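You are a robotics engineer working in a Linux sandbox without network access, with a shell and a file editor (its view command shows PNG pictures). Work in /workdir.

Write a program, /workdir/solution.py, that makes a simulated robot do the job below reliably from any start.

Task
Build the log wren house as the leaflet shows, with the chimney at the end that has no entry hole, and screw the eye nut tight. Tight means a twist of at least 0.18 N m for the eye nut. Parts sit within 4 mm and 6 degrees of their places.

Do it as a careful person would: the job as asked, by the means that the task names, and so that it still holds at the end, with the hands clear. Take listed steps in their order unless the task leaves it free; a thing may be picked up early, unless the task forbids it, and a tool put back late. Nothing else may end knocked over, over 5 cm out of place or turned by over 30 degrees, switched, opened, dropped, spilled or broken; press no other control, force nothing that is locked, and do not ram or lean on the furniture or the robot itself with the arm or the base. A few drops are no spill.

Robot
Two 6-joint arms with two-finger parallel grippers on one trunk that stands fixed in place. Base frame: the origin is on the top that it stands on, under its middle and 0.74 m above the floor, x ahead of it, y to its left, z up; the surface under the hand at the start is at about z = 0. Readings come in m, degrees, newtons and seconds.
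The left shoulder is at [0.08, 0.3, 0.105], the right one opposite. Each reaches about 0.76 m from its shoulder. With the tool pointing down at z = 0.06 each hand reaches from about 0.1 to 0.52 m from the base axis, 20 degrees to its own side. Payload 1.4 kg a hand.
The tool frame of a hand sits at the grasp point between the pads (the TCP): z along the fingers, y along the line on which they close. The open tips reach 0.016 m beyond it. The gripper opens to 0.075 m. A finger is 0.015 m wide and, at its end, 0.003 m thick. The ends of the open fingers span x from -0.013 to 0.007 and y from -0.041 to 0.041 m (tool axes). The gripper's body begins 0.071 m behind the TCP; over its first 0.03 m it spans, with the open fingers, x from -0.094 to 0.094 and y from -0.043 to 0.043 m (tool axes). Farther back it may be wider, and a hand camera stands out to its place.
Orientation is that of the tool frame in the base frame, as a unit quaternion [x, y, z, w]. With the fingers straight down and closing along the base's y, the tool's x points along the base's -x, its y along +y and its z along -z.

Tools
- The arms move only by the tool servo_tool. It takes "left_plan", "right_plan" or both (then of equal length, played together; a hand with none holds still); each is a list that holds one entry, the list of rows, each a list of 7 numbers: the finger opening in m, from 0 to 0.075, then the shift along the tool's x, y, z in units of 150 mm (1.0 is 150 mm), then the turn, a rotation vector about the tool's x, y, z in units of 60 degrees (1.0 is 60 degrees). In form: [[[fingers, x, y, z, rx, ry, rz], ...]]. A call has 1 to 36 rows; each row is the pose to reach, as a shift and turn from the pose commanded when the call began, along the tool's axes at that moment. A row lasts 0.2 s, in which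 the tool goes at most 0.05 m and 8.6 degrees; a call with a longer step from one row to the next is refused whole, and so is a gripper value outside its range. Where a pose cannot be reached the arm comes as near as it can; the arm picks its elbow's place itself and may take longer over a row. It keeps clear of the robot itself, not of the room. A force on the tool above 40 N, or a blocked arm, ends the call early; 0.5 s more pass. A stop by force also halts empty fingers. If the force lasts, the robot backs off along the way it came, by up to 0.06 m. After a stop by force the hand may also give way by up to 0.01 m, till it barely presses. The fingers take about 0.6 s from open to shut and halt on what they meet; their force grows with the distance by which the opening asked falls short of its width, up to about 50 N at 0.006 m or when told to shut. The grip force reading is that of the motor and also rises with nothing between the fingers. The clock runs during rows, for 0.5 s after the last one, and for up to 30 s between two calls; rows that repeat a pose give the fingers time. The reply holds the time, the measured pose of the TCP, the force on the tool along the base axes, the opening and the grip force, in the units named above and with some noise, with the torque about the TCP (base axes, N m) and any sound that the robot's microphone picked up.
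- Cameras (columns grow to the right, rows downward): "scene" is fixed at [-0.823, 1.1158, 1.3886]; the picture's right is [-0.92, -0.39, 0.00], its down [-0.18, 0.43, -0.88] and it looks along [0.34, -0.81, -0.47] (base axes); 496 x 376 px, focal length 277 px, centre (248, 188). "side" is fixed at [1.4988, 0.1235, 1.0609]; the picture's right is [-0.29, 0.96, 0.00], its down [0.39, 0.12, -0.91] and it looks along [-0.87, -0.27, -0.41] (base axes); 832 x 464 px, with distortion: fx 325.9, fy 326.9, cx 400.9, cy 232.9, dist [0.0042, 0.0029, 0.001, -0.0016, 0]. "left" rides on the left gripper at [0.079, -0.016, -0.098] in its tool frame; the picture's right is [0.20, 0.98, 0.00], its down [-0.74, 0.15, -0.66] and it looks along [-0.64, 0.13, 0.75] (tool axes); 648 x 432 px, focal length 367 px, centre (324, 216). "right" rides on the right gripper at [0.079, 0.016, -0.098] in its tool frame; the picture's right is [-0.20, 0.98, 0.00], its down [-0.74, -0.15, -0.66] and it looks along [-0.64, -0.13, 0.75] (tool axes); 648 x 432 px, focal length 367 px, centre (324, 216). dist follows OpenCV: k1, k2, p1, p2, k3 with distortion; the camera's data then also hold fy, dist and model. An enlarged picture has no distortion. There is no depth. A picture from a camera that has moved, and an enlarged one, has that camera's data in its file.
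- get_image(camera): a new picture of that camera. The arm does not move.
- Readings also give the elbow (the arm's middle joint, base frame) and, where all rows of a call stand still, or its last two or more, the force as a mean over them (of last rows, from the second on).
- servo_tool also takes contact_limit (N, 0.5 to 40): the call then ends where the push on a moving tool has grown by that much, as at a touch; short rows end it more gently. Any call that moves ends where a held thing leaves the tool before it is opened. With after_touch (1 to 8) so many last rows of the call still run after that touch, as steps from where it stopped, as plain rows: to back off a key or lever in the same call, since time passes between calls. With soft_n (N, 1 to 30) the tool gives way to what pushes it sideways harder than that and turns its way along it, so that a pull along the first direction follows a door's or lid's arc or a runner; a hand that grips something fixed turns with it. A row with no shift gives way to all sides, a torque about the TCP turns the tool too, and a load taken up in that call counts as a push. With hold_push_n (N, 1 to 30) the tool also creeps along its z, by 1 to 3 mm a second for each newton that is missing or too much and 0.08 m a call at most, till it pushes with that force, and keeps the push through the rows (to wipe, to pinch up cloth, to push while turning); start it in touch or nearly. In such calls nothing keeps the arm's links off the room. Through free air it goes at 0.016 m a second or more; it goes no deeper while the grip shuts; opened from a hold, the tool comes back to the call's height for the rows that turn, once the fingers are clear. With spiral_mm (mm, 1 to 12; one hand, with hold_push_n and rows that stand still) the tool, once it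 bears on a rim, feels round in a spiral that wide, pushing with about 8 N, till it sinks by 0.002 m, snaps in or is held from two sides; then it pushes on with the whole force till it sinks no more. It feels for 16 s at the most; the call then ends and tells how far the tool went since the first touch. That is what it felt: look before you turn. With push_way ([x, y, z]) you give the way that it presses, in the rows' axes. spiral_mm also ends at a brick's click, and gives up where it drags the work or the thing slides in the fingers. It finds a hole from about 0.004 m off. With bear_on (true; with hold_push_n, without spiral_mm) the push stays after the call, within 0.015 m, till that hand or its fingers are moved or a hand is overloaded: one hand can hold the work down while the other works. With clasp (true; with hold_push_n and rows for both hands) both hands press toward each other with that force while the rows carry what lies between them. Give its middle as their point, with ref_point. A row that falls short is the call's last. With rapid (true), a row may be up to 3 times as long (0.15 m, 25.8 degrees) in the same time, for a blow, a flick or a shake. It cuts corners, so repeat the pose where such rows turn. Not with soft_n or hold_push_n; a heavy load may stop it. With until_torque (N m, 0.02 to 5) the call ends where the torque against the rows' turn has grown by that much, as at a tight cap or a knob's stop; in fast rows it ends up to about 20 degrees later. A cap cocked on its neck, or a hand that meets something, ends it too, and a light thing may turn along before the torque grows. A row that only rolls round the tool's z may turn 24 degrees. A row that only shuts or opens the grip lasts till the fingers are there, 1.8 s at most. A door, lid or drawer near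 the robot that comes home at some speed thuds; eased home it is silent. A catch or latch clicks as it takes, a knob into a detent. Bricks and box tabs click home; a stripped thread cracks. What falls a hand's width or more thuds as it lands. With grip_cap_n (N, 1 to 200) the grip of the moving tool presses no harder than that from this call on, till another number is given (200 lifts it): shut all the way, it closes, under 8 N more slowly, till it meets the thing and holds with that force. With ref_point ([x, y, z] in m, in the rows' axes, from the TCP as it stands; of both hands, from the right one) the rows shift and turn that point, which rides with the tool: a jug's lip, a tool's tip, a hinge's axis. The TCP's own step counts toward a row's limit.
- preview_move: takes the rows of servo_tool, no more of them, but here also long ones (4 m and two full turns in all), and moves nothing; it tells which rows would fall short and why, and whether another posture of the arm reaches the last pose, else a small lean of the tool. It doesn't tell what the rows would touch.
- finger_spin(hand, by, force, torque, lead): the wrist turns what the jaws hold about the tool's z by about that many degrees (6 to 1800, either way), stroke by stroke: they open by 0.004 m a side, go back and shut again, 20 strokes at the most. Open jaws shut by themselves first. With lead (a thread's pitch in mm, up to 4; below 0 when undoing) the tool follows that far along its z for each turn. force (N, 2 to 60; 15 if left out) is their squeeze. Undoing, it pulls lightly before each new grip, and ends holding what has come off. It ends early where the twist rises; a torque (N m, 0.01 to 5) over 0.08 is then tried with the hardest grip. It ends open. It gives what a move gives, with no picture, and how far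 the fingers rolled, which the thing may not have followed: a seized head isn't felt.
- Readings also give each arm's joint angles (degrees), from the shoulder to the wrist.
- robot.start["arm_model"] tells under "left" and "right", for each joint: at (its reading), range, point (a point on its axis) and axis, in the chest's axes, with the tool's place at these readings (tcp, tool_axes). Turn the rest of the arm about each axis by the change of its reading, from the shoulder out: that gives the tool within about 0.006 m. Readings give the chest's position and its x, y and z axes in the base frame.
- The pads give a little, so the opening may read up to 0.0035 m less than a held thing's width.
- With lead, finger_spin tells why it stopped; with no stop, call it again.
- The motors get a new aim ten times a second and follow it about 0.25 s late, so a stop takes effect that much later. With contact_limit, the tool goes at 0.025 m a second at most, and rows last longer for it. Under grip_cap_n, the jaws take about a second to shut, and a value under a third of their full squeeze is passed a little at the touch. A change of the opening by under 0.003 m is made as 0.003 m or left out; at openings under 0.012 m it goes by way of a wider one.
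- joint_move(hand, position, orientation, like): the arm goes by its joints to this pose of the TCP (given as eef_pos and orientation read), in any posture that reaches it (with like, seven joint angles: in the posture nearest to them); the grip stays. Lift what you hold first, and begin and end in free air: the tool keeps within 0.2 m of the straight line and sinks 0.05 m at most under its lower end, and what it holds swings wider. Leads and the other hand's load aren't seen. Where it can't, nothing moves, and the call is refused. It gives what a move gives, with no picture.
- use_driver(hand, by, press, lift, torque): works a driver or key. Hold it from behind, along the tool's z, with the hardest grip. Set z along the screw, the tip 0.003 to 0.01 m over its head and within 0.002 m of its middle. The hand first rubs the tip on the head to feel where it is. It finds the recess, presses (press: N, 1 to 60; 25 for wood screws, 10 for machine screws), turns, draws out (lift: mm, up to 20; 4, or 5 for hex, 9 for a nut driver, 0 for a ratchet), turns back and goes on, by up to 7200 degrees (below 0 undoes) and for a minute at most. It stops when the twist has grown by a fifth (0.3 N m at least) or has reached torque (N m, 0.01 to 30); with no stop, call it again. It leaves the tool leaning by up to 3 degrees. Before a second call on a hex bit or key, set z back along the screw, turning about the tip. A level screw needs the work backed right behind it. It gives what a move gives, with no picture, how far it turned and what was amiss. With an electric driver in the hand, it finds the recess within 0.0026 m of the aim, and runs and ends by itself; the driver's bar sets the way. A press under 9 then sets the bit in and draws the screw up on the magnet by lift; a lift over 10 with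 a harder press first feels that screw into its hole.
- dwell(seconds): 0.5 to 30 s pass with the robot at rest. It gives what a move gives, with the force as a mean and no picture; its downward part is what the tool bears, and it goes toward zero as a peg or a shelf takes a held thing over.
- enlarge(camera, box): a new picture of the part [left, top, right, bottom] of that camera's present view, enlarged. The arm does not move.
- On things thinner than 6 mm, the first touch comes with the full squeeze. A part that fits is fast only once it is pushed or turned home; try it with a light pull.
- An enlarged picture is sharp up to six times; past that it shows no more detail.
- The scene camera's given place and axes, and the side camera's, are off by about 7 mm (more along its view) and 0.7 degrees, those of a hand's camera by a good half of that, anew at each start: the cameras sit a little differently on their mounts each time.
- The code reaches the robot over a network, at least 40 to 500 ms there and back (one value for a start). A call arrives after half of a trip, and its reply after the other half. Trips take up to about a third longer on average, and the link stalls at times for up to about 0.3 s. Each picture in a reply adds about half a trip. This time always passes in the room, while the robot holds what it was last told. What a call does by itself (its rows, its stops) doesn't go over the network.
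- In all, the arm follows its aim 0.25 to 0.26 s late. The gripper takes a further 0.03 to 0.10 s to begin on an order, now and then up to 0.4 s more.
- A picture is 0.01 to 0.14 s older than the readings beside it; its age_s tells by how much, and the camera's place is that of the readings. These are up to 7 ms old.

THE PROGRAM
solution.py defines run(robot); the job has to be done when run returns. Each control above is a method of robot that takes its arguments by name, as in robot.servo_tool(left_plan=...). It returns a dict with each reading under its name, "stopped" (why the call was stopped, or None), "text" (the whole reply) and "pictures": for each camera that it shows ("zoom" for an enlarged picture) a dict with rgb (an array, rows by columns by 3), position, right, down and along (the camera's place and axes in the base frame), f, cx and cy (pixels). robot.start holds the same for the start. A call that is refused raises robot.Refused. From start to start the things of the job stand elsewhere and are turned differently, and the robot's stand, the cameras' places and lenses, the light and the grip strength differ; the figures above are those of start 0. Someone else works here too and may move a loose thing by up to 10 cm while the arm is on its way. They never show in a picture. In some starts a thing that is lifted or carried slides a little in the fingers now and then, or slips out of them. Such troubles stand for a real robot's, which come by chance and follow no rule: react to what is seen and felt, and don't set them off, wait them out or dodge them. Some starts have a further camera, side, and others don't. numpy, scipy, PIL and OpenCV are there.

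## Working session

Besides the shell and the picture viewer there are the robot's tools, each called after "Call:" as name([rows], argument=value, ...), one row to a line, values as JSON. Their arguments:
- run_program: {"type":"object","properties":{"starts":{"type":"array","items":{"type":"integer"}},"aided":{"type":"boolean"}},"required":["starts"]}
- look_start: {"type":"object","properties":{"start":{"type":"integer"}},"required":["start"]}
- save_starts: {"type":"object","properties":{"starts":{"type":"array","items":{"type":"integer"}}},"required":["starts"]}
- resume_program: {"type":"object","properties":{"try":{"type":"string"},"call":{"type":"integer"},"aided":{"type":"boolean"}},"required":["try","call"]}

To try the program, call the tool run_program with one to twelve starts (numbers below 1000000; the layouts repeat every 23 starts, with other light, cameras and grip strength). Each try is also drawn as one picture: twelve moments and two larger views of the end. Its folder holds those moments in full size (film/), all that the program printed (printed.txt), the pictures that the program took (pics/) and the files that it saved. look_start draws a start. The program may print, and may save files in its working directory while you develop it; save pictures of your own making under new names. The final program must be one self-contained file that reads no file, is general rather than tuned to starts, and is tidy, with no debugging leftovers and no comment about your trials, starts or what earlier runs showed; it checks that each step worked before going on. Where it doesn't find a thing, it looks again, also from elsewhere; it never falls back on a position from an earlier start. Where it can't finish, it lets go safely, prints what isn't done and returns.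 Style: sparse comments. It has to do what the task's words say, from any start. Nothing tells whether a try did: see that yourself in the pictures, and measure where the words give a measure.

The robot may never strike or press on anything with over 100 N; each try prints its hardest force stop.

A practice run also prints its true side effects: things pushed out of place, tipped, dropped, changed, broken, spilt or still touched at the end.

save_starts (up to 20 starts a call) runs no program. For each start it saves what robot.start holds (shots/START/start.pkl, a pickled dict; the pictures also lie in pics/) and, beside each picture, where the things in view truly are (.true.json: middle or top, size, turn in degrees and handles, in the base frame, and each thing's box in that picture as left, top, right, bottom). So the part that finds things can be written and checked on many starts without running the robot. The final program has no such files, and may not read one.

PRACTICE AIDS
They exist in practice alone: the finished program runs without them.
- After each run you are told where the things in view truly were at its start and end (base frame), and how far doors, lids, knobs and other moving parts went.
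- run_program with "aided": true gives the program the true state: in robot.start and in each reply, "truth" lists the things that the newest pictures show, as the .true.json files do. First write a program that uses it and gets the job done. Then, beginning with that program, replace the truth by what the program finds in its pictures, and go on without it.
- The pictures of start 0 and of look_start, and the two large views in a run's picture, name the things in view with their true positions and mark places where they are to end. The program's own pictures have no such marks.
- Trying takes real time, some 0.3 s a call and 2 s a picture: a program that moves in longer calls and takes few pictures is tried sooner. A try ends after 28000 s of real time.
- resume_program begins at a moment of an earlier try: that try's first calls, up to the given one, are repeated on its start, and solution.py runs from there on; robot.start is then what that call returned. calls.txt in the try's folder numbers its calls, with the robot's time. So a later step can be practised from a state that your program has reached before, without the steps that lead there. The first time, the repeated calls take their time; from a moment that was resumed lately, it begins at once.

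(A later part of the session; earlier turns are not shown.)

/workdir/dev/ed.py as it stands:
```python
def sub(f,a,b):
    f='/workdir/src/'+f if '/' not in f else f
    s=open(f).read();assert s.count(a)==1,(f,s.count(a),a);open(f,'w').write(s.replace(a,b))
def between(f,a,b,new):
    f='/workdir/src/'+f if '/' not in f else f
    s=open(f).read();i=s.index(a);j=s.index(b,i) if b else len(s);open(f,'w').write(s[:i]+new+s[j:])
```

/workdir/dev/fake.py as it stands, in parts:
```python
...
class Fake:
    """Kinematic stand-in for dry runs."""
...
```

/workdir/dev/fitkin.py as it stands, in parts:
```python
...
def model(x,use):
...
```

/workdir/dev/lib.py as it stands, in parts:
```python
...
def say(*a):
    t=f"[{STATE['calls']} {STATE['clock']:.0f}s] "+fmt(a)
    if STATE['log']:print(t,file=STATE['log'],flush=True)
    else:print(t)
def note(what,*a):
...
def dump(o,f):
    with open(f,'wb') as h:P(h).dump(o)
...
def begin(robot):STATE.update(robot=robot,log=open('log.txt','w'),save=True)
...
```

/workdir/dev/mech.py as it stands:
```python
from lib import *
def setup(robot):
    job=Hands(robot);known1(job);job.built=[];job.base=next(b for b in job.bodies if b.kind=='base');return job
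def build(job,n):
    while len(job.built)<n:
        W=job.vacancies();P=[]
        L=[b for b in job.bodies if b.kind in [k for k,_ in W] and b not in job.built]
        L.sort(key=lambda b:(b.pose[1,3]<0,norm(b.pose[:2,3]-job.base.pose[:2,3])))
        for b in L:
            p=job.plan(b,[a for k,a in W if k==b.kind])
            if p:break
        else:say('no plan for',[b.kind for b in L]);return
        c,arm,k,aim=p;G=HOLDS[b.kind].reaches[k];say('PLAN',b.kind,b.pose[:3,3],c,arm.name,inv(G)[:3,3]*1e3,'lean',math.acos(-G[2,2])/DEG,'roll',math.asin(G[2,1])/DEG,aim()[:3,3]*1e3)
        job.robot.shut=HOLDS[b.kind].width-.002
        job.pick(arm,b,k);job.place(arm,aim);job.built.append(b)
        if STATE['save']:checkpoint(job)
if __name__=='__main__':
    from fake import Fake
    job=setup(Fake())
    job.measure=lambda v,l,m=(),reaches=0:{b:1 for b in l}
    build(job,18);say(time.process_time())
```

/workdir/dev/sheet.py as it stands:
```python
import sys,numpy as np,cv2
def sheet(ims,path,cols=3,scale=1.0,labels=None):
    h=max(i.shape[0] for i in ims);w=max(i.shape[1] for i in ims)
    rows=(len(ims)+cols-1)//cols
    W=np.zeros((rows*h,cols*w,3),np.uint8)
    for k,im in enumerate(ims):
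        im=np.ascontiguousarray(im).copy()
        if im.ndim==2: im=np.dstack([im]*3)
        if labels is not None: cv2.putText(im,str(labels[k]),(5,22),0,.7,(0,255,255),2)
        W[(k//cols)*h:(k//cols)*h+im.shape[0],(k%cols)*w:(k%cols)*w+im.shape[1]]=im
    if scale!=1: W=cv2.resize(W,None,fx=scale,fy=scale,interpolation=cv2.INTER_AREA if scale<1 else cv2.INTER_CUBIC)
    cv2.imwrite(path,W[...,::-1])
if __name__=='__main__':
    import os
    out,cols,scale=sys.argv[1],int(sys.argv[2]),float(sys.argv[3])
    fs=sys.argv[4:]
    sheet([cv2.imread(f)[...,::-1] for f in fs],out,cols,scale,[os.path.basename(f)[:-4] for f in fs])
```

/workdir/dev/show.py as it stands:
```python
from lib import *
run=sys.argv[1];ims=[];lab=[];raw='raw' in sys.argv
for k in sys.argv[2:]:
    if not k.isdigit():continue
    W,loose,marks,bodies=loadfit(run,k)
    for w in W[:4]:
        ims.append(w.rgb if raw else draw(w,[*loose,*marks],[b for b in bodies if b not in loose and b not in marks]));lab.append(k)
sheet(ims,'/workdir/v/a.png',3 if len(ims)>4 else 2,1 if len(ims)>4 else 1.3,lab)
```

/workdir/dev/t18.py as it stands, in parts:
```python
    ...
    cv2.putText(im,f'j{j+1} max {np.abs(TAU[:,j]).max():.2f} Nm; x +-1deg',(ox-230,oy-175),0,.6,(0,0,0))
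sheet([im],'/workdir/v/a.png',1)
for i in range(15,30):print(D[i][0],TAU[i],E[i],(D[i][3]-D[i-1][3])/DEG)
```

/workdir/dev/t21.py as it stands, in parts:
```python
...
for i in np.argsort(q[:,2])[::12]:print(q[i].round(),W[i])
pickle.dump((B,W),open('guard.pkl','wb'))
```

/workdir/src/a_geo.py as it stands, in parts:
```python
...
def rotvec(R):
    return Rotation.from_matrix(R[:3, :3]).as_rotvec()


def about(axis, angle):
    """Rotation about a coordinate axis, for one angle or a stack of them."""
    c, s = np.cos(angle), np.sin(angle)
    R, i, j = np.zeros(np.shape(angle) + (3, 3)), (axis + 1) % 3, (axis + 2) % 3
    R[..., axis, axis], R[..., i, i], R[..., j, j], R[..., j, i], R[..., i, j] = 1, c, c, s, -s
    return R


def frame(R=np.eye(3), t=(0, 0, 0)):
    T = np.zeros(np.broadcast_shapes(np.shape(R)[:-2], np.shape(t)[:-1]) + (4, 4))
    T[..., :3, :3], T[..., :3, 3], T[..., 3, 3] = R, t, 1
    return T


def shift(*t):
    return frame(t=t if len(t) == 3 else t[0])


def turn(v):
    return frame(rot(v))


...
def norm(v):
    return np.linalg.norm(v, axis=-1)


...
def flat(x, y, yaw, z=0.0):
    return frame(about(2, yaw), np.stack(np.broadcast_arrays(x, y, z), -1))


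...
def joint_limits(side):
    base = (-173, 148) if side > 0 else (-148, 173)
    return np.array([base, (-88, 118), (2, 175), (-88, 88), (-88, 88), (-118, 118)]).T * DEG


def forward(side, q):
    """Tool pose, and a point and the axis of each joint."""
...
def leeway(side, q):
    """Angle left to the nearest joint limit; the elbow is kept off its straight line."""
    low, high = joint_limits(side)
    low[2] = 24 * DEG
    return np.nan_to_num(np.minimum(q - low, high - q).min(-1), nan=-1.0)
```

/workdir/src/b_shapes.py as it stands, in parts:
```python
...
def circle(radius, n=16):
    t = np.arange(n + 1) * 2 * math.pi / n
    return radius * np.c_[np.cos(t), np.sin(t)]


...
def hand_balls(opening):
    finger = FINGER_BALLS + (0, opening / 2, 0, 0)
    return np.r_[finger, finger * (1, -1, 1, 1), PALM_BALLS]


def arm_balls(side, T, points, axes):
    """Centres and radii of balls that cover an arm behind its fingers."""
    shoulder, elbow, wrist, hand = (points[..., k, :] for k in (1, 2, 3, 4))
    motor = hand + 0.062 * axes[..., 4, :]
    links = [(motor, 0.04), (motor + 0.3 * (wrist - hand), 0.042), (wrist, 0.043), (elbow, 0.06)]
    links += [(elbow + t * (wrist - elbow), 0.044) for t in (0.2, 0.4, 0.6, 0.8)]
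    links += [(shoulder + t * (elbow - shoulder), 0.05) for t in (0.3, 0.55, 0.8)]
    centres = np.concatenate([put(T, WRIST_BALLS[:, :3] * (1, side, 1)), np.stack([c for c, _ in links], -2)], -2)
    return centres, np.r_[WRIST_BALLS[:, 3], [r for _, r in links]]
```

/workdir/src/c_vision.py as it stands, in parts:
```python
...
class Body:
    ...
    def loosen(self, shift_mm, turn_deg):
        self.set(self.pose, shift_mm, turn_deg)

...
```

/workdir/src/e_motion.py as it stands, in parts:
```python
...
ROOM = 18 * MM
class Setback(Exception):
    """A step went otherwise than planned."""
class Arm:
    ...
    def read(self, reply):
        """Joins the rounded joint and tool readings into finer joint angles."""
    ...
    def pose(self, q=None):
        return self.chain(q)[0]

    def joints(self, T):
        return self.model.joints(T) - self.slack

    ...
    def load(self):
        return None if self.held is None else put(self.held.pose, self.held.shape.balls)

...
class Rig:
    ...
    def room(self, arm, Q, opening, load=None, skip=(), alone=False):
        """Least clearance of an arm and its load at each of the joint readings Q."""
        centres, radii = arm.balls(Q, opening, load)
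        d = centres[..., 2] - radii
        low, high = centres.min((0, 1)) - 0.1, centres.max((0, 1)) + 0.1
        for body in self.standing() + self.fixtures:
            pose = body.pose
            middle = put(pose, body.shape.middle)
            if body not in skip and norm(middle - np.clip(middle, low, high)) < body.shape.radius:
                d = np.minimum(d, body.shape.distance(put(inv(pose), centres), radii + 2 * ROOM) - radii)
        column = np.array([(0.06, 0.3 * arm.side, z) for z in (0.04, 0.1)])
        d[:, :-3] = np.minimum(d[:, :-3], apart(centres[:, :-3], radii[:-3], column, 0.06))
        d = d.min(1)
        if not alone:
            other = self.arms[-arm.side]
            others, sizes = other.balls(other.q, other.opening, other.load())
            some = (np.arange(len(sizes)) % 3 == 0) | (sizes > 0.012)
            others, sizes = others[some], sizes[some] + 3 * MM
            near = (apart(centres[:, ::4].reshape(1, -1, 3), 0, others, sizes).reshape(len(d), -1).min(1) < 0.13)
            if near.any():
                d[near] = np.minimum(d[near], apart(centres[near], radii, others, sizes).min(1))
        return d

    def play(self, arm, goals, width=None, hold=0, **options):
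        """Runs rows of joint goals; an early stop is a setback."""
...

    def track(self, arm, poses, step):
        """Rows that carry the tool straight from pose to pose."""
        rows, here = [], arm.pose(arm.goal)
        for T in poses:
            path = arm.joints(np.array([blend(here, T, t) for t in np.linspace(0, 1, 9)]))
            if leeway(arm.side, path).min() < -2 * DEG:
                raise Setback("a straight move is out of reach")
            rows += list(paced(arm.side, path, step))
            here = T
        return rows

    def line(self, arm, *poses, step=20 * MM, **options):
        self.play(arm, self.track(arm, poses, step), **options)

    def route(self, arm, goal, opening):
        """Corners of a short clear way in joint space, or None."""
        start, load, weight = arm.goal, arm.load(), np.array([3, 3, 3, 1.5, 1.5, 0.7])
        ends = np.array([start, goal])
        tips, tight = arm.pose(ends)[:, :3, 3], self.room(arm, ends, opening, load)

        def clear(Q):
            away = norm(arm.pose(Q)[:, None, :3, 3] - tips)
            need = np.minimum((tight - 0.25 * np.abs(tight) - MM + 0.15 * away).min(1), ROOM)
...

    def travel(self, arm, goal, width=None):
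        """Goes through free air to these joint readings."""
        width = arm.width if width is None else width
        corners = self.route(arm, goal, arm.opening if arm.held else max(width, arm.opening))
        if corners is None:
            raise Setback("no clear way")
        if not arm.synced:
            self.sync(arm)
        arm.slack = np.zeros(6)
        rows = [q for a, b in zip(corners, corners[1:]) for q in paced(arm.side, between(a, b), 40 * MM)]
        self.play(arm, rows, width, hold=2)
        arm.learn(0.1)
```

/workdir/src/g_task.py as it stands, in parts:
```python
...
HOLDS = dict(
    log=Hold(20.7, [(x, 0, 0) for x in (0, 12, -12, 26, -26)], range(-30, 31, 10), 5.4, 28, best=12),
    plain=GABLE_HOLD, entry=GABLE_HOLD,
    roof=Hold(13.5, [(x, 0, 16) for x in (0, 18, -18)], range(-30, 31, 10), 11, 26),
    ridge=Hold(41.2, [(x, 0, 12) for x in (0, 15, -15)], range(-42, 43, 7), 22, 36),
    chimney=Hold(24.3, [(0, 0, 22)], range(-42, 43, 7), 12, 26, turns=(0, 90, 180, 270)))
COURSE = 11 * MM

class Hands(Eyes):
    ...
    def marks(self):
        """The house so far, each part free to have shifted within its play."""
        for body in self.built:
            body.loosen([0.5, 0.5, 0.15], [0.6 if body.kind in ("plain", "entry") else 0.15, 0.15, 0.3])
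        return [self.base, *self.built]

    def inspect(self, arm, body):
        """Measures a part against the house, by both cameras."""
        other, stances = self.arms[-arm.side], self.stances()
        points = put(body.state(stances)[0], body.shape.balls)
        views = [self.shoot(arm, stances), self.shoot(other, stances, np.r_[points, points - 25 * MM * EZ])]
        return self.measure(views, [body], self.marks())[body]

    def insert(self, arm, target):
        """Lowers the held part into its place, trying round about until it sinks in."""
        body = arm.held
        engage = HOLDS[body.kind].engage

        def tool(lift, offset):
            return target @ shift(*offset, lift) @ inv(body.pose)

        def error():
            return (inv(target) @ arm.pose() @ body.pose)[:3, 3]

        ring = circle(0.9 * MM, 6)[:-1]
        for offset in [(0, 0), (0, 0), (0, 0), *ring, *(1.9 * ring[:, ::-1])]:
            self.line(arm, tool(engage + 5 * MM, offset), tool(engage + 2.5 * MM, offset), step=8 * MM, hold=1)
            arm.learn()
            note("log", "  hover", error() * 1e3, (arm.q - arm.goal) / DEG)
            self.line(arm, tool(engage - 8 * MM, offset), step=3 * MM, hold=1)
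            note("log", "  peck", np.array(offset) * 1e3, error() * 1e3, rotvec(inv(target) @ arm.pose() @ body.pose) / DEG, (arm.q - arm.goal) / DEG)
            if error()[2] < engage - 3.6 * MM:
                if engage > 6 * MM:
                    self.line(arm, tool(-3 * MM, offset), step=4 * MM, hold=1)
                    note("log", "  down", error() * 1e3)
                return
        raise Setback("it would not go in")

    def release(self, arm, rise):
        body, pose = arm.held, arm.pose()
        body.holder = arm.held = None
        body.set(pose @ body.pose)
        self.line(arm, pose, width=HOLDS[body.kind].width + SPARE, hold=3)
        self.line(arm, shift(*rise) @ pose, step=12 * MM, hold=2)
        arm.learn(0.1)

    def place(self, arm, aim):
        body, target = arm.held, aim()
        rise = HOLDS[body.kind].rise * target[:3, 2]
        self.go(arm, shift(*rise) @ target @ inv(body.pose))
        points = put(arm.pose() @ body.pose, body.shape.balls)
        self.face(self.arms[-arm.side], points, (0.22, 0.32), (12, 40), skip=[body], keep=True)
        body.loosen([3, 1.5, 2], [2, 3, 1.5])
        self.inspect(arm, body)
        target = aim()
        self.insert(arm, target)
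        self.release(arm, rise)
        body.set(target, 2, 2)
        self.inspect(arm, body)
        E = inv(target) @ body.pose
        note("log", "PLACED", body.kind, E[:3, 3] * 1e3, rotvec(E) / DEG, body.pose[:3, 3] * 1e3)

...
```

```bash
cd /workdir/dev; cat > t22.py <<'E'
from lib import *
from scipy.optimize import least_squares
B,W=pickle.load(open('guard.pkl','rb'))
def geo(B):
    T,p,a=forward(1,B);R1=about(2,B[:,0]);return T,frame(R1,p[:,1]),frame(R1@about(1,B[:,1]),p[:,1])
G0=geo(B);G1=geo(B-np.eye(6)[2]*8*DEG)
def gaps(x,nh,n1,G):
    T,F1,F2=G
    h=x[:nh*4].reshape(-1,4);b=x[nh*4:].reshape(-1,4)
    H=put(T,h[:,:3]*MM);C=np.concatenate([put(F1,b[:n1,:3]*MM),put(F2,b[n1:,:3]*MM)],1)
    return norm(H[:,:,None]-C[:,None])/MM-h[:,3,None]-b[:,3]
def soft(g):
    g=g.reshape(len(g),-1);m=g.min(1);return m-np.log(np.exp(-(g-m[:,None])).sum(1))
h0=np.array([(-80,0,-65,20),(0,0,5,10),(0,40,-70,20),(0,-40,-70,20),(85,-16,-108,20),(-44,0,-130,35),(-40,0,-35,15)],float)
b0=np.array([(-20,0,-70,55),(0,0,0,60),(0,0,60,50),(0,0,120,50)],float)
rng=np.random.default_rng(0);best=None
for t in range(10):
    x0=np.r_[h0.ravel(),b0.ravel()];x1=x0+rng.normal(size=len(x0))*10
    def f(x):
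        g=soft(gaps(x,len(h0),2,G0));g1=soft(gaps(x,len(h0),2,G1))
        return np.r_[g/np.maximum(g1-g,8)*30,(x-x0)/10]
    r=least_squares(f,x1,loss='soft_l1',f_scale=4,max_nfev=60)
    print(r.cost,r.fun[:len(B)].std())
    if best is None or r.cost<best.cost:best=r
x=best.x;print(x.reshape(-1,4).round());g=gaps(x,len(h0),2,G0);k=g.reshape(len(B),-1).argmin(1)
from collections import Counter
print(Counter(zip((k//4).tolist(),(k%4).tolist())));print(np.percentile(best.fun[:len(B)],[0,1,5,50,95,99,100]))
E
python t22.py
```

```text
6334.342268828075 9.6314426351831
6166.711833091781 9.575480250252822
5668.285957037212 8.53472130475219
5914.119156208266 8.893746992989826
7270.658407963227 10.461428643890418
5110.308008210608 8.519737990564579
5782.354933742097 8.655598061063074
5420.963616063018 8.300022707326638
6397.471346767927 9.591304269144118
6642.231562926431 9.763337175955344
[[ -59.    2.  -68.   49.]
 [  -9.   37.   -1.    2.]
 [   1.   61.  -61.   -9.]
 [  -4.  -51.  -68.    1.]
 [  80.  -13. -111.    6.]
 [ -39.    6. -171.   68.]
 [  -6.  -29.  -40.   13.]
 [  67.  -60.  -63.   20.]
 [   4.    2.   -1.   59.]
 [   7.    7.   37.   54.]
 [  -8.    3.  102.   59.]]
Counter({(4, 1): 73, (0, 1): 51, (5, 1): 50, (4, 2): 35, (0, 0): 33, (2, 1): 31, (6, 1): 27, (3, 1): 23, (4, 3): 20, (1, 1): 15, (1, 0): 14, (4, 0): 12, (6, 0): 10, (2, 0): 3, (3, 0): 2, (6, 2): 2, (5, 2): 1})
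[-37.37 -19.23  -9.36   0.02  15.4   26.86  76.81]
```

```bash
cd /workdir/dev; cat > t23.py <<'E'
from lib import *
B,W=pickle.load(open('guard.pkl','rb'))
T,p,a=forward(1,B)
S=np.array([put(inv(t),s) for t,s in zip(T,p[:,1])])*1e3
im=np.full((700,1400,3),255,np.uint8)
for s,b,t in zip(S,B,T):
    c=cv2.applyColorMap(np.uint8([[np.clip((s[2]+150)*1.2,0,255)]]),cv2.COLORMAP_JET)[0,0].tolist()
    cv2.circle(im,(int(350+s[0]*1.5),int(350-s[1]*1.5)),4,c,-1 if t[2,3]>.03 else 1)
    c=cv2.applyColorMap(np.uint8([[np.clip(abs(b[5]/DEG)*2.2,0,255)]]),cv2.COLORMAP_JET)[0,0].tolist()
    cv2.circle(im,(int(800+np.hypot(s[0]+44,s[1])*2),int(350+s[2]*2)),4,c,-1 if t[2,3]>.03 else 1)
for v in range(-200,201,50):
    cv2.putText(im,str(v),(int(350+v*1.5),690),0,.4,0);cv2.putText(im,str(v),(0,int(350-v*1.5)),0,.4,0)
    cv2.putText(im,str(v),(760,int(350+v*2)),0,.4,0)
    if v>=0:cv2.putText(im,str(v),(800+v*2,690),0,.4,0)
cv2.imwrite('/workdir/v/a.png',im)
E
python t23.py
```

```text
(no output)
```

View /workdir/v/a.png

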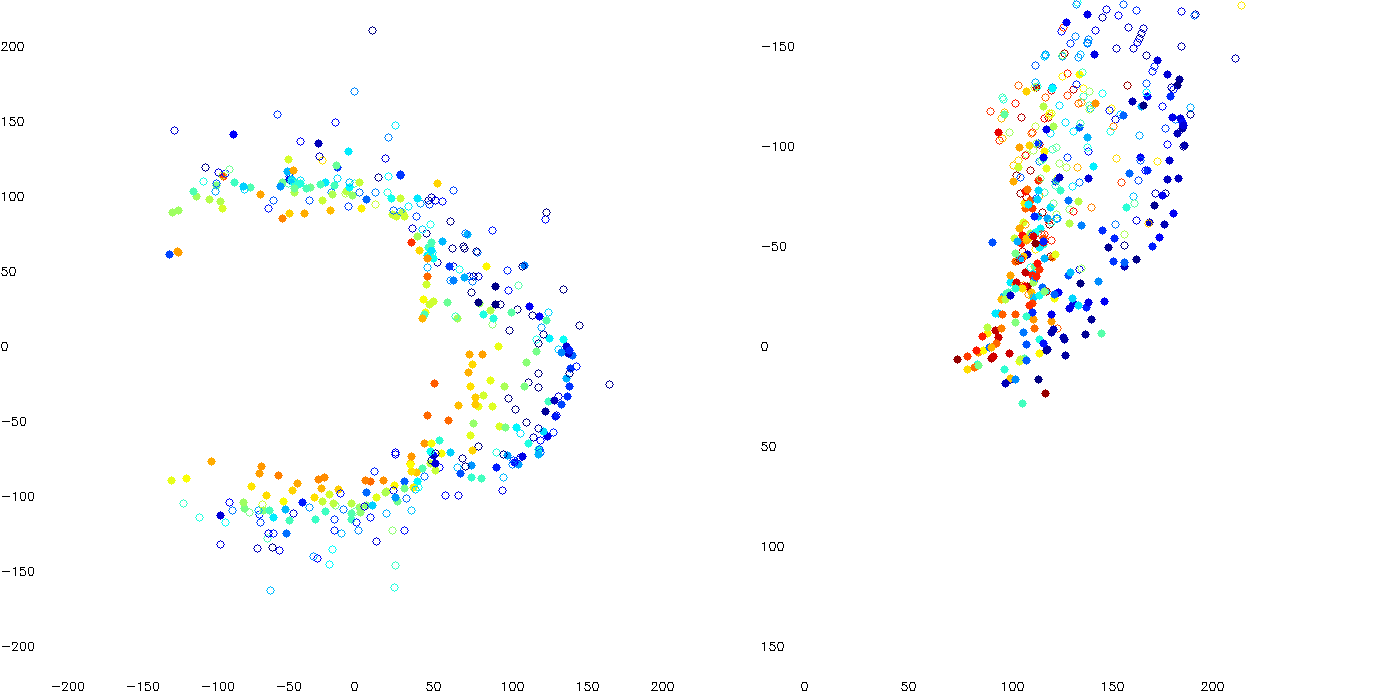

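```bash
cd /workdir/dev; cat > t22.py <<'E'
from lib import *
from scipy.optimize import least_squares
B,W=pickle.load(open('guard.pkl','rb'))
T,p,a=forward(1,B);low=put(T,hand_balls(.05)[:,:3])[...,2].min(1)
k=low>0.0;B=B[k];W=W[k];print(len(B))
def gaps(x,B):
    T,p,a=forward(1,B)
    C=np.stack([p[:,1]+t*(p[:,2]-p[:,1]) for t in(0,.15,.3,.45)]+[p[:,0]-EZ*z for z in(.04,.07)],1)
    L=np.einsum('nkj,nji->nki',C-T[:,None,:3,3],T[:,:3,:3])*1e3
    lo=np.array([x[0],-x[1],-200]);hi=np.array([x[2],x[1],x[3]])
    d1=norm(L-np.clip(L,lo,hi))
    d2=norm(L-(x[4],-16,-108))-x[5]
    lo=np.array([-5,-x[6],-60]);hi=np.array([5,x[6],x[7]])
    d3=norm(L-np.clip(L,lo,hi))
    d4=norm(L-(40,-10,-115))-x[13]
    return np.stack([d1,d2,d3,d4],1)-np.array([x[8],x[9],x[10],x[10],x[11],x[12]])
x0=np.array([-90,55,0,-50,85,5,35,10,55,50,45,45,45,5.])
def f(x):
    g=gaps(x,B).min((1,2));return np.r_[g,(x-x0)/4]
r=least_squares(f,x0,loss='soft_l1',f_scale=4);print(r.x,np.percentile(r.fun[:len(B)],[0,1,5,25,50,75,95,99,100]))
g=gaps(r.x,B).reshape(len(B),-1);from collections import Counter
print(Counter(zip((g.argmin(1)//6).tolist(),(g.argmin(1)%6).tolist())))
for i in np.argsort(-g.min(1))[:8]:print(g[i].min(),(B[i]/DEG).round(),W[i],divmod(g[i].argmin(),6),forward(1,B[i])[0][:3,3])
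from fake import Fake
job=Hands(Fake());arm=job.arms[1];arm.model.var.x=np.zeros(24)
print(np.percentile(job.room(arm,B,.05,alone=True),[0,5,50,95,100])*1e3)
E
python t22.py
```

```text
249
[-81.23  61.44   4.89 -47.35  81.02  16.9   43.09  10.67  48.22  47.48  37.    46.12  46.92   4.95] [-14.09 -11.09  -7.18  -3.31  -0.16   2.78  13.33  30.55  34.22]
Counter({(0, 0): 122, (1, 0): 37, (1, 1): 35, (2, 0): 23, (1, 2): 18, (0, 1): 9, (1, 3): 3, (2, 5): 1, (2, 4): 1})
34.22091514212659 [-42.  -7. 149.  50. -48. -85.] 0.037 (np.int64(0), np.int64(0)) [0.07 0.09 0.06]
34.19520220710566 [-57.  10. 129.  74.   6. -53.] 0.037 (np.int64(0), np.int64(0)) [0.11 0.19 0.03]
32.743011229996945 [ -63.    3.  126.   83.    3. -113.] 0.037 (np.int64(0), np.int64(1)) [0.1  0.15 0.05]
28.183912603399115 [-54. -22. 154.  40. -32. -73.] 0.075 (np.int64(0), np.int64(0)) [0.05 0.1  0.04]
27.701139366994262 [-30.   7. 131.  80.  -9. -74.] 0.075 (np.int64(0), np.int64(0)) [0.12 0.19 0.05]
22.529960456136372 [-46. -22. 144.  59. -11. -65.] 0.075 (np.int64(0), np.int64(0)) [0.11 0.15 0.04]
21.687322645158368 [-68. -30. 154.  25. -13.  25.] 0.075 (np.int64(1), np.int64(0)) [0.12 0.1  0.02]
21.05035359902879 [-54. -12. 136.  74. -15. -72.] 0.037 (np.int64(0), np.int64(0)) [0.06 0.15 0.07]
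[-19.78  -5.75  11.07  25.78  40.44]
```

```bash
cd /workdir; python - <<'E'
import sys;sys.path.insert(0,'dev')
from ed import *
sub('b_shapes.py','''def arm_balls(side, T, points, axes):''','''def fold_gap(side, T, points):
    """How far the hand is from where the robot's own guard halts it before its shoulder and upper arm."""
    shoulder, elbow = points[:, 1], points[:, 2]
    core = np.stack([shoulder - 0.05 * EZ] + [shoulder + t * (elbow - shoulder) for t in (0, 0.15, 0.3, 0.45)], 1)
    core = (core - T[:, None, :3, 3]) @ T[:, :3, :3] / MM
    boxes = ((-81, -61, -200), (5, 61, -47)), ((-5, -43, -60), (5, 43, 11))
    gaps = [norm(core - np.clip(core, *b)) for b in boxes] + [norm(core - (81, -16 * side, -108)) - 17]
    return (np.min(gaps, axis=0) - (50, 54, 53, 45, 50)).min(1) * MM


def arm_balls(side, T, points, axes):''')
sub('e_motion.py','''        d = d.min(1)
        if not alone''','''        d = np.minimum(d.min(1), fold_gap(arm.side, *forward(arm.side, Q)[:2]))
        if not alone''')
E
cat > solution.py <<'E'
import sys;sys.path.insert(0,'/workdir/dev')
from mech import *
def run(robot):
    begin(robot);job=setup(robot);arm=job.arms[1];rng=np.random.default_rng(0);D={}
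    arm.dead0=arm.dead.copy()
    def raw(Q,hold=0):
        d=arm.dead;arm.dead=d*0;arm.droop*=0;job.play(arm,list(Q),hold=hold);arm.dead=d
    amp=np.array([.15,.35,.3,.7,.8,.8])*DEG
    for it in range(10):
        T=flat(rng.uniform(.27,.39),rng.uniform(-.03,.09),rng.choice([0,-1.57])+rng.normal()*.05,.25)@frame(DOWN)@turn(EX*rng.normal()*.1)
        q=arm.model.joints(T);job.travel(arm,arm.model.joints(shift(0,0,.02)@T))
        def err(name,T=T):
            e=(arm.pose()[:3,3]-T[:3,3])*1e3;D.setdefault(name,[]).append(np.r_[e,(arm.q-arm.joints(T))/DEG])
        def up(h=8):job.line(arm,shift(0,0,h*MM)@T,step=8*MM)
        arm.droop*=0
        job.line(arm,T,step=4*MM,hold=1);err('long')
        for k in range(2):
            up();job.line(arm,T,step=3*MM,hold=1);err('plain')
        for name,hp,n,a in(('d1',1,10,2),('d2',2,7,1.3),('d1b',1,14,1.4),('d3',3,6,1.2)):
            up();raw([arm.joints(shift(0,0,z*MM)@T) for z in(5,2)]+[q+amp*a*(1-k/n)*(-1)**k*(1,1,-1,1,1,1) for k in range(n) for _ in range(hp)]+[q]);err(name)
            Td=shift(0,0,-3*MM)@T
            if name=='d2':job.line(arm,Td,step=2*MM,hold=1);err('after',Td)
        up();raw(list(np.linspace(arm.goal,q,12)),1);err('slowraw')
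    for k,v in D.items():v=np.array(v);say(k,'mean',v.mean(0),'sd',v.std(0))
    pickle.dump(D,open('D.pkl','wb'))
E
```

```text
(no output)
```

Call:
run_program(starts=[1])

```text
start 1: the program crashed; ended at 0 s after 0 calls; force stops 0; side effects: none; picture: runs/014_start1/film.png
truly, at the start (base frame, m): notched log middle [0.155, 0.242, 0.011], turned -105.0 degrees; notched log middle [0.271, 0.212, 0.011], turned -100.0 degrees; notched log middle [0.322, 0.227, 0.011], turned -90.0 degrees; notched log middle [0.376, 0.213, 0.011], turned -86.0 degrees; notched log middle [0.149, -0.119, 0.011], turned 66.0 degrees; notched log middle [0.43, 0.221, 0.011], turned -91.0 degrees; notched log middle [0.485, 0.241, 0.011], turned -101.0 degrees; notched log middle [0.267, -0.157, 0.011], turned -107.0 degrees; notched log middle [0.479, -0.209, 0.011], turned -82.0 degrees; notched log middle [0.329, -0.159, 0.011], turned -91.0 degrees; notched log middle [0.377, -0.158, 0.011], turned -84.0 degrees; notched log middle [0.429, -0.195, 0.011], turned -89.0 degrees; entry gable middle [0.568, 0.364, 0.035], turned -78.0 degrees; plain gable middle [0.472, 0.022, 0.035], turned -76.0 degrees; roof board middle [0.299, 0.388, 0.011], turned -95.0 degrees; roof board middle [0.224, -0.323, 0.011], turned 87.0 degrees
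truly, at the end (base frame, m): notched log middle [0.155, 0.242, 0.011], turned -105.0 degrees; notched log middle [0.271, 0.212, 0.011], turned -100.0 degrees; notched log middle [0.322, 0.227, 0.011], turned -90.0 degrees; notched log middle [0.376, 0.213, 0.011], turned -86.0 degrees; notched log middle [0.149, -0.119, 0.011], turned 66.0 degrees; notched log middle [0.43, 0.221, 0.011], turned -91.0 degrees; notched log middle [0.485, 0.241, 0.011], turned -101.0 degrees; notched log middle [0.267, -0.157, 0.011], turned -107.0 degrees; notched log middle [0.479, -0.209, 0.011], turned -82.0 degrees; notched log middle [0.329, -0.159, 0.011], turned -91.0 degrees; notched log middle [0.377, -0.158, 0.011], turned -84.0 degrees; notched log middle [0.429, -0.195, 0.011], turned -89.0 degrees; entry gable middle [0.568, 0.364, 0.035], turned -78.0 degrees; plain gable middle [0.472, 0.022, 0.035], turned -76.0 degrees; roof board middle [0.299, 0.388, 0.011], turned -95.0 degrees; roof board middle [0.224, -0.323, 0.011], turned 87.0 degrees
Traceback (most recent call last):
  File "solution.py", line 11, in run
    q=arm.model.joints(T);job.travel(arm,arm.model.joints(shift(0,0,.02)@T))
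                          ~~~~~~~~~~^^^^^^^^^^^^^^^^^^^^^^^^^^^^^^^^^^^^^^^^
  File "/workdir/src/e_motion.py", line 219, in travel
    corners = self.route(arm, goal, arm.opening if arm.held else max(width, arm.opening))
  File "/workdir/src/e_motion.py", line 195, in route
    if passes(start, goal):
       ~~~~~~^^^^^^^^^^^^^
  File "/workdir/src/e_motion.py", line 192, in passes
    Q = between(a, b)
  File "/workdir/src/e_motion.py", line 91, in between
    return np.linspace(a, b, int(np.abs((b - a) * (3, 3, 3, 2, 1.5, 1)).max() / (4.5 * DEG)) + 3)
                             ~~~^^^^^^^^^^^^^^^^^^^^^^^^^^^^^^^^^^^^^^^^^^^^^^^^^^^^^^^^^^^^
ValueError: cannot convert float NaN to integer
```

```bash
cd /workdir; cat runs/014*/log.txt | cut -c1-200
```

```text
(no output)
```

```bash
cd /workdir; sed -i 's/flat(rng.uniform(.27,.39),rng.uniform(-.03,.09),rng.choice(\[0,-1.57\])+rng.normal()\*.05,.25)/flat(rng.uniform(.36,.46),rng.uniform(.15,.25),rng.choice([0.6,-1.])+rng.normal()*.05,.09)/' solution.py; cd dev; python - <<'E'
import os;os.chdir('/tmp')
import sys;sys.path.insert(0,'/workdir/dev')
from fake import Fake
import runpy
runpy.run_path('/workdir/solution.py')['run'](Fake());print(open('log.txt').read()[-300:])
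E
```

```text
.01 0.   0.   0.   0.   0.   0.   0.   0.  ]
[171 413s] d3 mean [-0.03  0.01  0.    0.    0.   -0.    0.    0.    0.  ] sd [0.01 0.   0.   0.   0.   0.   0.   0.   0.  ]
[171 413s] slowraw mean [-0.03  0.01  0.    0.    0.   -0.    0.    0.    0.  ] sd [0.01 0.   0.   0.   0.   0.   0.   0.   0.  ]
```

Call:
run_program(starts=[1])

```text
start 1: the program ran to its end; ended at 407 s after 171 calls; force stops 0; side effects: none; picture: runs/015_start1/film.png
truly, at the start (base frame, m): notched log middle [0.155, 0.242, 0.011], turned -105.0 degrees; notched log middle [0.271, 0.212, 0.011], turned -100.0 degrees; notched log middle [0.322, 0.227, 0.011], turned -90.0 degrees; notched log middle [0.376, 0.213, 0.011], turned -86.0 degrees; notched log middle [0.149, -0.119, 0.011], turned 66.0 degrees; notched log middle [0.43, 0.221, 0.011], turned -91.0 degrees; notched log middle [0.485, 0.241, 0.011], turned -101.0 degrees; notched log middle [0.267, -0.157, 0.011], turned -107.0 degrees; notched log middle [0.479, -0.209, 0.011], turned -82.0 degrees; notched log middle [0.329, -0.159, 0.011], turned -91.0 degrees; notched log middle [0.377, -0.158, 0.011], turned -84.0 degrees; notched log middle [0.429, -0.195, 0.011], turned -89.0 degrees; entry gable middle [0.568, 0.364, 0.035], turned -78.0 degrees; plain gable middle [0.472, 0.022, 0.035], turned -76.0 degrees; roof board middle [0.299, 0.388, 0.011], turned -95.0 degrees; roof board middle [0.224, -0.323, 0.011], turned 87.0 degrees
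truly, at the end (base frame, m): notched log middle [0.155, 0.242, 0.011], turned -105.0 degrees; notched log middle [0.271, 0.212, 0.011], turned -100.0 degrees; notched log middle [0.322, 0.227, 0.011], turned -90.0 degrees; notched log middle [0.376, 0.213, 0.011], turned -86.0 degrees; notched log middle [0.149, -0.119, 0.011], turned 66.0 degrees; notched log middle [0.43, 0.221, 0.011], turned -91.0 degrees; notched log middle [0.485, 0.241, 0.011], turned -101.0 degrees; notched log middle [0.267, -0.157, 0.011], turned -107.0 degrees; notched log middle [0.479, -0.209, 0.011], turned -82.0 degrees; notched log middle [0.329, -0.159, 0.011], turned -91.0 degrees; notched log middle [0.377, -0.158, 0.011], turned -84.0 degrees; notched log middle [0.429, -0.195, 0.011], turned -89.0 degrees; entry gable middle [0.568, 0.364, 0.035], turned -78.0 degrees; plain gable middle [0.472, 0.022, 0.035], turned -76.0 degrees; roof board middle [0.299, 0.388, 0.011], turned -95.0 degrees; roof board middle [0.224, -0.323, 0.011], turned 87.0 degrees
```

```bash
cd /workdir; cat runs/015*/log.txt | cut -c1-200
```

```text
[171 407s] long mean [-0.26 -0.25 -0.7  -0.03  0.16 -0.06  0.08 -0.04 -0.01] sd [0.75 0.58 0.87 0.07 0.25 0.42 0.26 0.08 0.09]
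[171 407s] plain mean [-0.21  0.01 -0.69  0.01  0.02  0.15 -0.1  -0.04  0.05] sd [0.44 0.57 0.88 0.07 0.12 0.2  0.15 0.09 0.09]
[171 407s] d1 mean [-0.57  0.24 -0.53 -0.01  0.07  0.04  0.09  0.05  0.12] sd [0.77 0.36 0.74 0.06 0.1  0.19 0.11 0.03 0.1 ]
[171 407s] d2 mean [-0.34  0.25 -0.58  0.07 -0.04  0.2  -0.11 -0.09 -0.02] sd [0.64 0.47 0.48 0.08 0.13 0.17 0.15 0.05 0.1 ]
[171 407s] after mean [-0.4  -0.43 -0.12  0.    0.04 -0.02  0.08 -0.17 -0.06] sd [0.5  0.44 1.12 0.07 0.07 0.26 0.18 0.06 0.1 ]
[171 407s] d1b mean [-0.89  0.23 -0.62 -0.01  0.01  0.16  0.06  0.01  0.07] sd [0.58 0.4  0.69 0.07 0.07 0.22 0.11 0.04 0.05]
[171 407s] d3 mean [ 0.18 -0.12 -0.62 -0.   -0.02  0.16 -0.22  0.01 -0.05] sd [0.73 0.63 0.76 0.08 0.12 0.33 0.16 0.05 0.09]
[171 407s] slowraw mean [-1.48  0.09  0.41 -0.05  0.02 -0.08  0.42  0.04 -0.03] sd [0.48 0.51 0.79 0.07 0.14 0.31 0.23 0.07 0.07]
```

```bash
cd /workdir; python - <<'E'
import sys;sys.path.insert(0,'dev')
from ed import *
sub('g_task.py','COURSE = 11 * MM','COURSE = 11.3 * MM')
sub('g_task.py','''        return [self.base, *self.built]''','''        self.base.loosen([0.5, 0.5, 0.01], [0.01, 0.01, 0.2])
        return [self.cleats, self.base, *self.built]''')
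between('g_task.py','    def insert(','    def release(','''    def insert(self, arm, target, offsets):
        """Lowers the held part onto its place, at one offset after the other, until it sinks in."""
        body = arm.held
        engage = HOLDS[body.kind].engage

        def tool(lift, offset):
            return target @ shift(*offset, lift) @ inv(body.pose)

        def error():
            return (inv(target) @ arm.pose() @ body.pose)[:3, 3]

        for offset in offsets:
            rows = self.track(arm, [tool(engage + 6 * MM, offset)], 8 * MM)
            self.play(arm, rows + self.track(arm, [tool(engage - 8 * MM, offset)], 3.5 * MM, rows[-1]), hold=1)
            note("log", "  peck", np.array(offset) * 1e3, error() * 1e3, rotvec(inv(target) @ arm.pose() @ body.pose) / DEG, (arm.q - arm.goal) / DEG)
            if error()[2] < engage - 3.3 * MM:
                if engage > 6 * MM:
                    self.line(arm, tool(-4 * MM, error()[:2]), step=4 * MM, hold=1)
                    note("log", "  down", error() * 1e3)
                return True
        return False

''')
between('g_task.py','''        body.loosen([3, 1.5, 2], [2, 3, 1.5])''','''        self.release(arm, rise)''','''        ring = circle(MM, 6)[:-1]
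        for offsets in (np.zeros((3, 2)), np.r_[[(0, 0)], 0.9 * ring], np.r_[[(0, 0)], 1.6 * ring[:, ::-1]]):
            body.loosen([3, 1.5, 2], [2, 3, 1.5])
            self.inspect(arm, body)
            target = aim()
            if self.insert(arm, target, offsets):
                break
            self.line(arm, shift(*rise) @ arm.pose(), shift(*rise * 0.7) @ target @ inv(body.pose), step=10 * MM, hold=2)
        else:
            raise Setback("it would not go in")
''')
sub('e_motion.py','''    def track(self, arm, poses, step):''','''    def track(self, arm, poses, step, start=None):''')
sub('e_motion.py','''rows, here = [], arm.pose(arm.goal)''','''rows, here = [], arm.pose(arm.goal if start is None else start)''')
sub('dev/mech.py',"if b.kind=='base');return job","if b.kind=='base');job.cleats=next(b for b in job.bodies if b.kind=='cleats');return job")
E
cd dev; python mech.py | grep -v -e peck -e PLACED -e grip -e down; cat > ../solution.py <<'E'
import sys;sys.path.insert(0,'/workdir/dev')
from mech import *
def run(robot):
    begin(robot);job=setup(robot)
    try:build(job,16)
    except Exception:say(traceback.format_exc())
E
```

```text
[0 0s] PLAN log [0.38 0.21 0.01] 2.22 left [-11.   0.   7.] lean 0.00 roll 0.00 [280.11  25.12  27.94]
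[19 31s] PLAN log [0.27 0.21 0.01] 2.34 left [-11.   0.   7.] lean 0.00 roll 0.00 [390.11  25.13  27.9 ]
[36 57s] PLAN log [0.32 0.23 0.01] 1.75 left [-11.   0.   7.] lean 0.00 roll 0.00 [335.11  80.13  39.21]
[53 85s] PLAN log [0.43 0.22 0.01] 1.94 left [-11.   0.   7.] lean 0.00 roll 0.00 [335.12 -29.87  39.23]
[71 121s] PLAN log [0.49 0.24 0.01] 1.84 left [-11.   0.   7.] lean 0.00 roll 0.00 [280.12  25.12  50.54]
[89 156s] PLAN log [0.15 0.24 0.01] 3.40 right [-9.39  0.   13.  ] lean 30.00 roll 0.00 [390.12  25.13  50.5 ]
[107 193s] PLAN log [ 0.33 -0.16  0.01] 1.87 right [-11.   0.   7.] lean 0.00 roll 0.00 [335.13 -29.87  61.83]
[123 216s] PLAN log [ 0.38 -0.16  0.01] 3.00 right [-10.82   0.     9.08] lean 10.00 roll 0.00 [335.12  80.13  61.81]
[142 253s] PLAN log [ 0.27 -0.16  0.01] 1.97 right [-11.   0.   7.] lean 0.00 roll 0.00 [280.13  25.13  73.14]
[158 280s] PLAN log [ 0.15 -0.12  0.01] 2.49 left [-10.82   0.     9.08] lean 10.00 roll 0.00 [390.13  25.14  73.1 ]
[176 314s] PLAN log [ 0.43 -0.19  0.01] 2.23 right [-11.   0.   7.] lean 0.00 roll 0.00 [335.14 -29.87  84.43]
[194 345s] PLAN log [ 0.48 -0.21  0.01] 3.43 right [-10.28   0.    11.1 ] lean 20.00 roll 0.00 [335.12  80.13  84.41]
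[212 378s] PLAN plain [0.47 0.02 0.  ] 1.24 left [24.47  0.   51.15] lean 28.00 roll 0.00 [390.13  25.14  84.4 ]Traceback (most recent call last):
  File "/workdir/dev/mech.py", line 21, in <module>
    build(job,18);say(time.process_time())
    ~~~~~^^^^^^^^
  File "/workdir/dev/mech.py", line 15, in build
    job.pick(arm,b,k);job.place(arm,aim);job.built.append(b)
    ~~~~~~~~^^^^^^^^^
  File "/workdir/src/g_task.py", line 77, in pick
    self.go(arm, up @ body.pose @ G, OPEN)
    ~~~~~~~^^^^^^^^^^^^^^^^^^^^^^^^^^^^^^^
  File "/workdir/src/g_task.py", line 38, in go
    self.park(self.arms[-arm.side])
    ~~~~~~~~~^^^^^^^^^^^^^^^^^^^^^^
  File "/workdir/src/g_task.py", line 30, in park
    self.travel(arm, arm.model.joints(frame(DOWN, (0.27, 0.36 * arm.side, 0.14))))
    ~~~~~~~~~~~^^^^^^^^^^^^^^^^^^^^^^^^^^^^^^^^^^^^^^^^^^^^^^^^^^^^^^^^^^^^^^^^^^^
  File "/workdir/src/e_motion.py", line 221, in travel
    raise Setback("no clear way")
lib.Setback: no clear way
```

```bash
cd /workdir/dev; cat > t24.py <<'E'
from mech import *
from fake import Fake
job=setup(Fake());job.measure=lambda v,l,m=(),reaches=0:{b:1 for b in l}
try:build(job,18)
except Setback:
    for s,arm in job.arms.items():
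        g=arm.model.joints(frame(DOWN,(0.27,0.36*s,0.14)))
        print(s,arm.q/DEG,arm.pose()[:3,3],g/DEG,job.room(arm,np.array([arm.q,g]),.075)*1e3,job.room(arm,np.array([arm.q,g]),.075,alone=True)*1e3,job.room(arm,np.array([arm.q,g]),arm.opening)*1e3,arm.opening)
        print(job.room(arm,between(arm.q,g),arm.opening)[::3]*1e3)
E
python t24.py | tail -6
```

```text
[212 378s] PLACED log [0. 0. 0.] [0. 0. 0.] [335.12  80.13  84.41]
[212 378s] PLAN plain [0.47 0.02 0.  ] 1.24 left [24.47  0.   51.15] lean 28.00 roll 0.00 [390.13  25.14  84.4 ]
1 [ 12.85   9.32 115.53  84.3  -68.45  36.95] [0.28 0.2  0.15] [ 14.05  -4.25 104.88  77.23  -0.03  11.6 ] [30.97 55.79] [30.97 55.79] [30.97 55.79] 0.075
[30.97 30.81 32.2  34.77 38.18 42.14 46.45 51.01 55.79]
-1 [ 56.92  38.49  53.72  75.56 -14.92  58.27] [0.32 0.08 0.12] [-14.29  -2.53 103.57  78.7    0.42  -9.69] [-8.33 55.76] [-8.33 55.76] [10.56 55.76] 0.036699999999999997
[10.56 -5.43  2.57  7.18 19.87 32.6  36.83 41.34 49.36 42.8  83.62 75.16 65.34 54.38 42.49 66.49 58.26]
```

```bash
cd /workdir; python - <<'E'
import sys;sys.path.insert(0,'dev')
from ed import *
between('e_motion.py','    def route(','    def travel(','''    def escape(self, arm, q, opening):
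        """Short steps from a tight spot toward the open."""
        way, load = [q], arm.load()
        room = self.room(arm, q[None], opening, load)[0]
        while room < 2 * ROOM and len(way) < 7:
            steps = self.random.normal(size=(80, 6)) * (1.5, 2, 3, 4, 4, 6) * DEG
            ends, middles = (self.room(arm, way[-1] + t * steps, opening, load) for t in (1, 0.5))
            ends[(middles < room - MM) | (leeway(arm.side, way[-1] + steps) < DEG)] = -1
            if ends.max() < room + MM:
                break
            room = ends.max()
            way.append(way[-1] + steps[ends.argmax()])
        return way

    def route(self, arm, goal, opening, wanted):
        """Corners of a short clear way in joint space, or None."""
        start, load, weight = arm.goal, arm.load(), np.array([3, 3, 3, 1.5, 1.5, 0.7])
        ends = np.array([start, goal])
        tips, tight = arm.pose(ends)[:, :3, 3], self.room(arm, ends, opening, load)

        def clear(Q):
            away = norm(arm.pose(Q)[:, None, :3, 3] - tips)
            need = np.minimum((tight - 0.25 * np.abs(tight) - MM + 0.15 * away).min(1), wanted)
            return self.room(arm, Q, opening, load) >= need

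        def passes(a, b):
            Q = between(a, b)
            return clear(Q[2::5]).all() and clear(Q).all()

        def straighten(way):
            far = next(k for k in range(len(way) - 1, 0, -1) if k == 1 or passes(way[0], way[k]))
            return [way[0], *(straighten(way[far:]) if far < len(way) - 1 else way[-1:])]

        if passes(start, goal):
            return [start, goal]
        low, high = joint_limits(arm.side)
        trees = [[[q], self.escape(arm, q, opening)] for q in ends]
        for spread in (3, 6, 10, 15, 22, 30, 40, 55):
            vias = start + self.random.random((90, 1)) * (goal - start)
            vias += self.random.normal(size=vias.shape) * spread * DEG * (0.7, 0.8, 1, 1.2, 1, 1)
            vias = np.clip(vias, np.maximum(low, (-9, -9, 24 * DEG, -9, -9, -9)) + 3 * DEG, high - 3 * DEG)
            vias = vias[clear(vias)]
            for via in vias[np.argsort(norm((vias - start) * weight) + norm((vias - goal) * weight))[:10]]:
                joined = []
                for tree in trees:
                    nearest = tree[1:2] + sorted(tree[:1] + tree[2:], key=lambda way: norm((way[-1] - via) * weight))[:2]
                    way = next((way for way in nearest if passes(way[-1], via)), None)
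                    if way is not None:
                        tree.append(way + [via])
                        joined.append(way)
                if len(joined) == 2:
                    return straighten(joined[0] + [via] + joined[1][::-1])
        return None

''')
sub('e_motion.py','''        corners = self.route(arm, goal, arm.opening if arm.held else max(width, arm.opening))
''','''        opening = arm.opening if arm.held else max(width, arm.opening)
        corners = self.route(arm, goal, opening, ROOM) or self.route(arm, goal, opening, 0.5 * ROOM)
''')
E
cd dev; python mech.py | grep -v -e peck -e PLACED -e grip -e down | tail -7
```

```text
[193 340s] PLAN log [ 0.48 -0.21  0.01] 3.43 right [-10.28   0.    11.1 ] lean 20.00 roll 0.00 [335.12  80.13  84.41]
[211 374s] PLAN plain [0.47 0.02 0.  ] 1.24 left [24.47  0.   51.15] lean 28.00 roll 0.00 [390.13  25.14  84.4 ]
[229 406s] PLAN entry [0.57 0.36 0.  ] 3.00 left [12.98 -6.96 55.04] lean 16.08 roll 8.00 [280.13  25.13  84.44]
[247 437s] PLAN roof [0.3  0.39 0.  ] 0.32 left [ 1.  0. 23.] lean 0.00 roll 0.00 [335.14  73.6  118.66]
[264 462s] PLAN roof [ 0.22 -0.32  0.  ] 0.75 right [-1.78  0.   22.76] lean 10.00 roll 0.00 [335.15 -23.32 118.67]
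[282 487s] no plan for ['ridge']
[282 487s] 36.10
```

Call:
run_program(starts=[1])

```text
start 1: the program ran to its end; ended at 12 s after 7 calls; force stops 1, the hardest at 50 N; side effects: none; picture: runs/016_start1/film.png
truly, at the start (base frame, m): notched log middle [0.155, 0.242, 0.011], turned -105.0 degrees; notched log middle [0.271, 0.212, 0.011], turned -100.0 degrees; notched log middle [0.322, 0.227, 0.011], turned -90.0 degrees; notched log middle [0.376, 0.213, 0.011], turned -86.0 degrees; notched log middle [0.149, -0.119, 0.011], turned 66.0 degrees; notched log middle [0.43, 0.221, 0.011], turned -91.0 degrees; notched log middle [0.485, 0.241, 0.011], turned -101.0 degrees; notched log middle [0.267, -0.157, 0.011], turned -107.0 degrees; notched log middle [0.479, -0.209, 0.011], turned -82.0 degrees; notched log middle [0.329, -0.159, 0.011], turned -91.0 degrees; notched log middle [0.377, -0.158, 0.011], turned -84.0 degrees; notched log middle [0.429, -0.195, 0.011], turned -89.0 degrees; entry gable middle [0.568, 0.364, 0.035], turned -78.0 degrees; plain gable middle [0.472, 0.022, 0.035], turned -76.0 degrees; roof board middle [0.299, 0.388, 0.011], turned -95.0 degrees; roof board middle [0.224, -0.323, 0.011], turned 87.0 degrees
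truly, at the end (base frame, m): notched log middle [0.155, 0.242, 0.011], turned -105.0 degrees; notched log middle [0.271, 0.212, 0.011], turned -100.0 degrees; notched log middle [0.322, 0.227, 0.011], turned -90.0 degrees; notched log middle [0.344, 0.236, 0.011], turned -90.0 degrees; notched log middle [0.149, -0.119, 0.011], turned 66.0 degrees; notched log middle [0.43, 0.221, 0.011], turned -91.0 degrees; notched log middle [0.485, 0.241, 0.011], turned -101.0 degrees; notched log middle [0.267, -0.157, 0.011], turned -107.0 degrees; notched log middle [0.479, -0.209, 0.011], turned -82.0 degrees; notched log middle [0.329, -0.159, 0.011], turned -91.0 degrees; notched log middle [0.377, -0.158, 0.011], turned -84.0 degrees; notched log middle [0.429, -0.195, 0.011], turned -89.0 degrees; entry gable middle [0.568, 0.364, 0.035], turned -78.0 degrees; plain gable middle [0.472, 0.022, 0.035], turned -76.0 degrees; roof board middle [0.299, 0.388, 0.011], turned -95.0 degrees; roof board middle [0.224, -0.323, 0.011], turned 87.0 degrees
```

```bash
cd /workdir; grep -v -e ' fit' -e CHECK runs/016*/log.txt | cut -c1-170; grep CHECK runs/016*/log.txt | tail -6
```

```text
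[0 0s] PLAN log [0.38 0.21 0.01] 2.22 left [-11.   0.   7.] lean 0.00 roll 0.00 [280.11  25.12  27.94]
[7 12s] STOPPED servo_tool stopped in row 1 (left hand): the force on the tool passed its limit at 50 N (the readings are from after the stop); the commanded pose is now 
[7 12s]   TEXT stops so far: 1, the hardest at 50 N
[7 12s]   TEXT stopped in row 1 (left hand): the force on the tool passed its limit at 50 N (the readings are from after the stop); the commanded pose is now the measured
[7 12s] Traceback (most recent call last):
  File "solution.py", line 5, in run
    try:build(job,16)
        ~~~~~^^^^^^^^
  File "/workdir/dev/mech.py", line 15, in build
    job.pick(arm,b,k);job.place(arm,aim);job.built.append(b)
    ~~~~~~~~^^^^^^^^^
  File "/workdir/src/g_task.py", line 87, in pick
    self.grip(arm, 0.0, hold=1)
    ~~~~~~~~~^^^^^^^^^^^^^^^^^^
  File "/workdir/src/e_motion.py", line 153, in grip
    self.play(arm, [arm.goal], width, **options)
    ~~~~~~~~~^^^^^^^^^^^^^^^^^^^^^^^^^^^^^^^^^^^
  File "/workdir/src/e_motion.py", line 149, in play
    raise Setback(reply["stopped"])
lib.Setback: stopped in row 1 (left hand): the force on the tool passed its limit at 50 N (the readings are from after the stop); the commanded pose is now the measured o
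```

```bash
cd /workdir/dev; grep ' fit' ../runs/016*/log.txt; python show.py 016 3
```

```text
[3 5s]  fit log 0.31 d=[1.43 3.03 0.06] [-0.04 -0.15  1.6 ]
```

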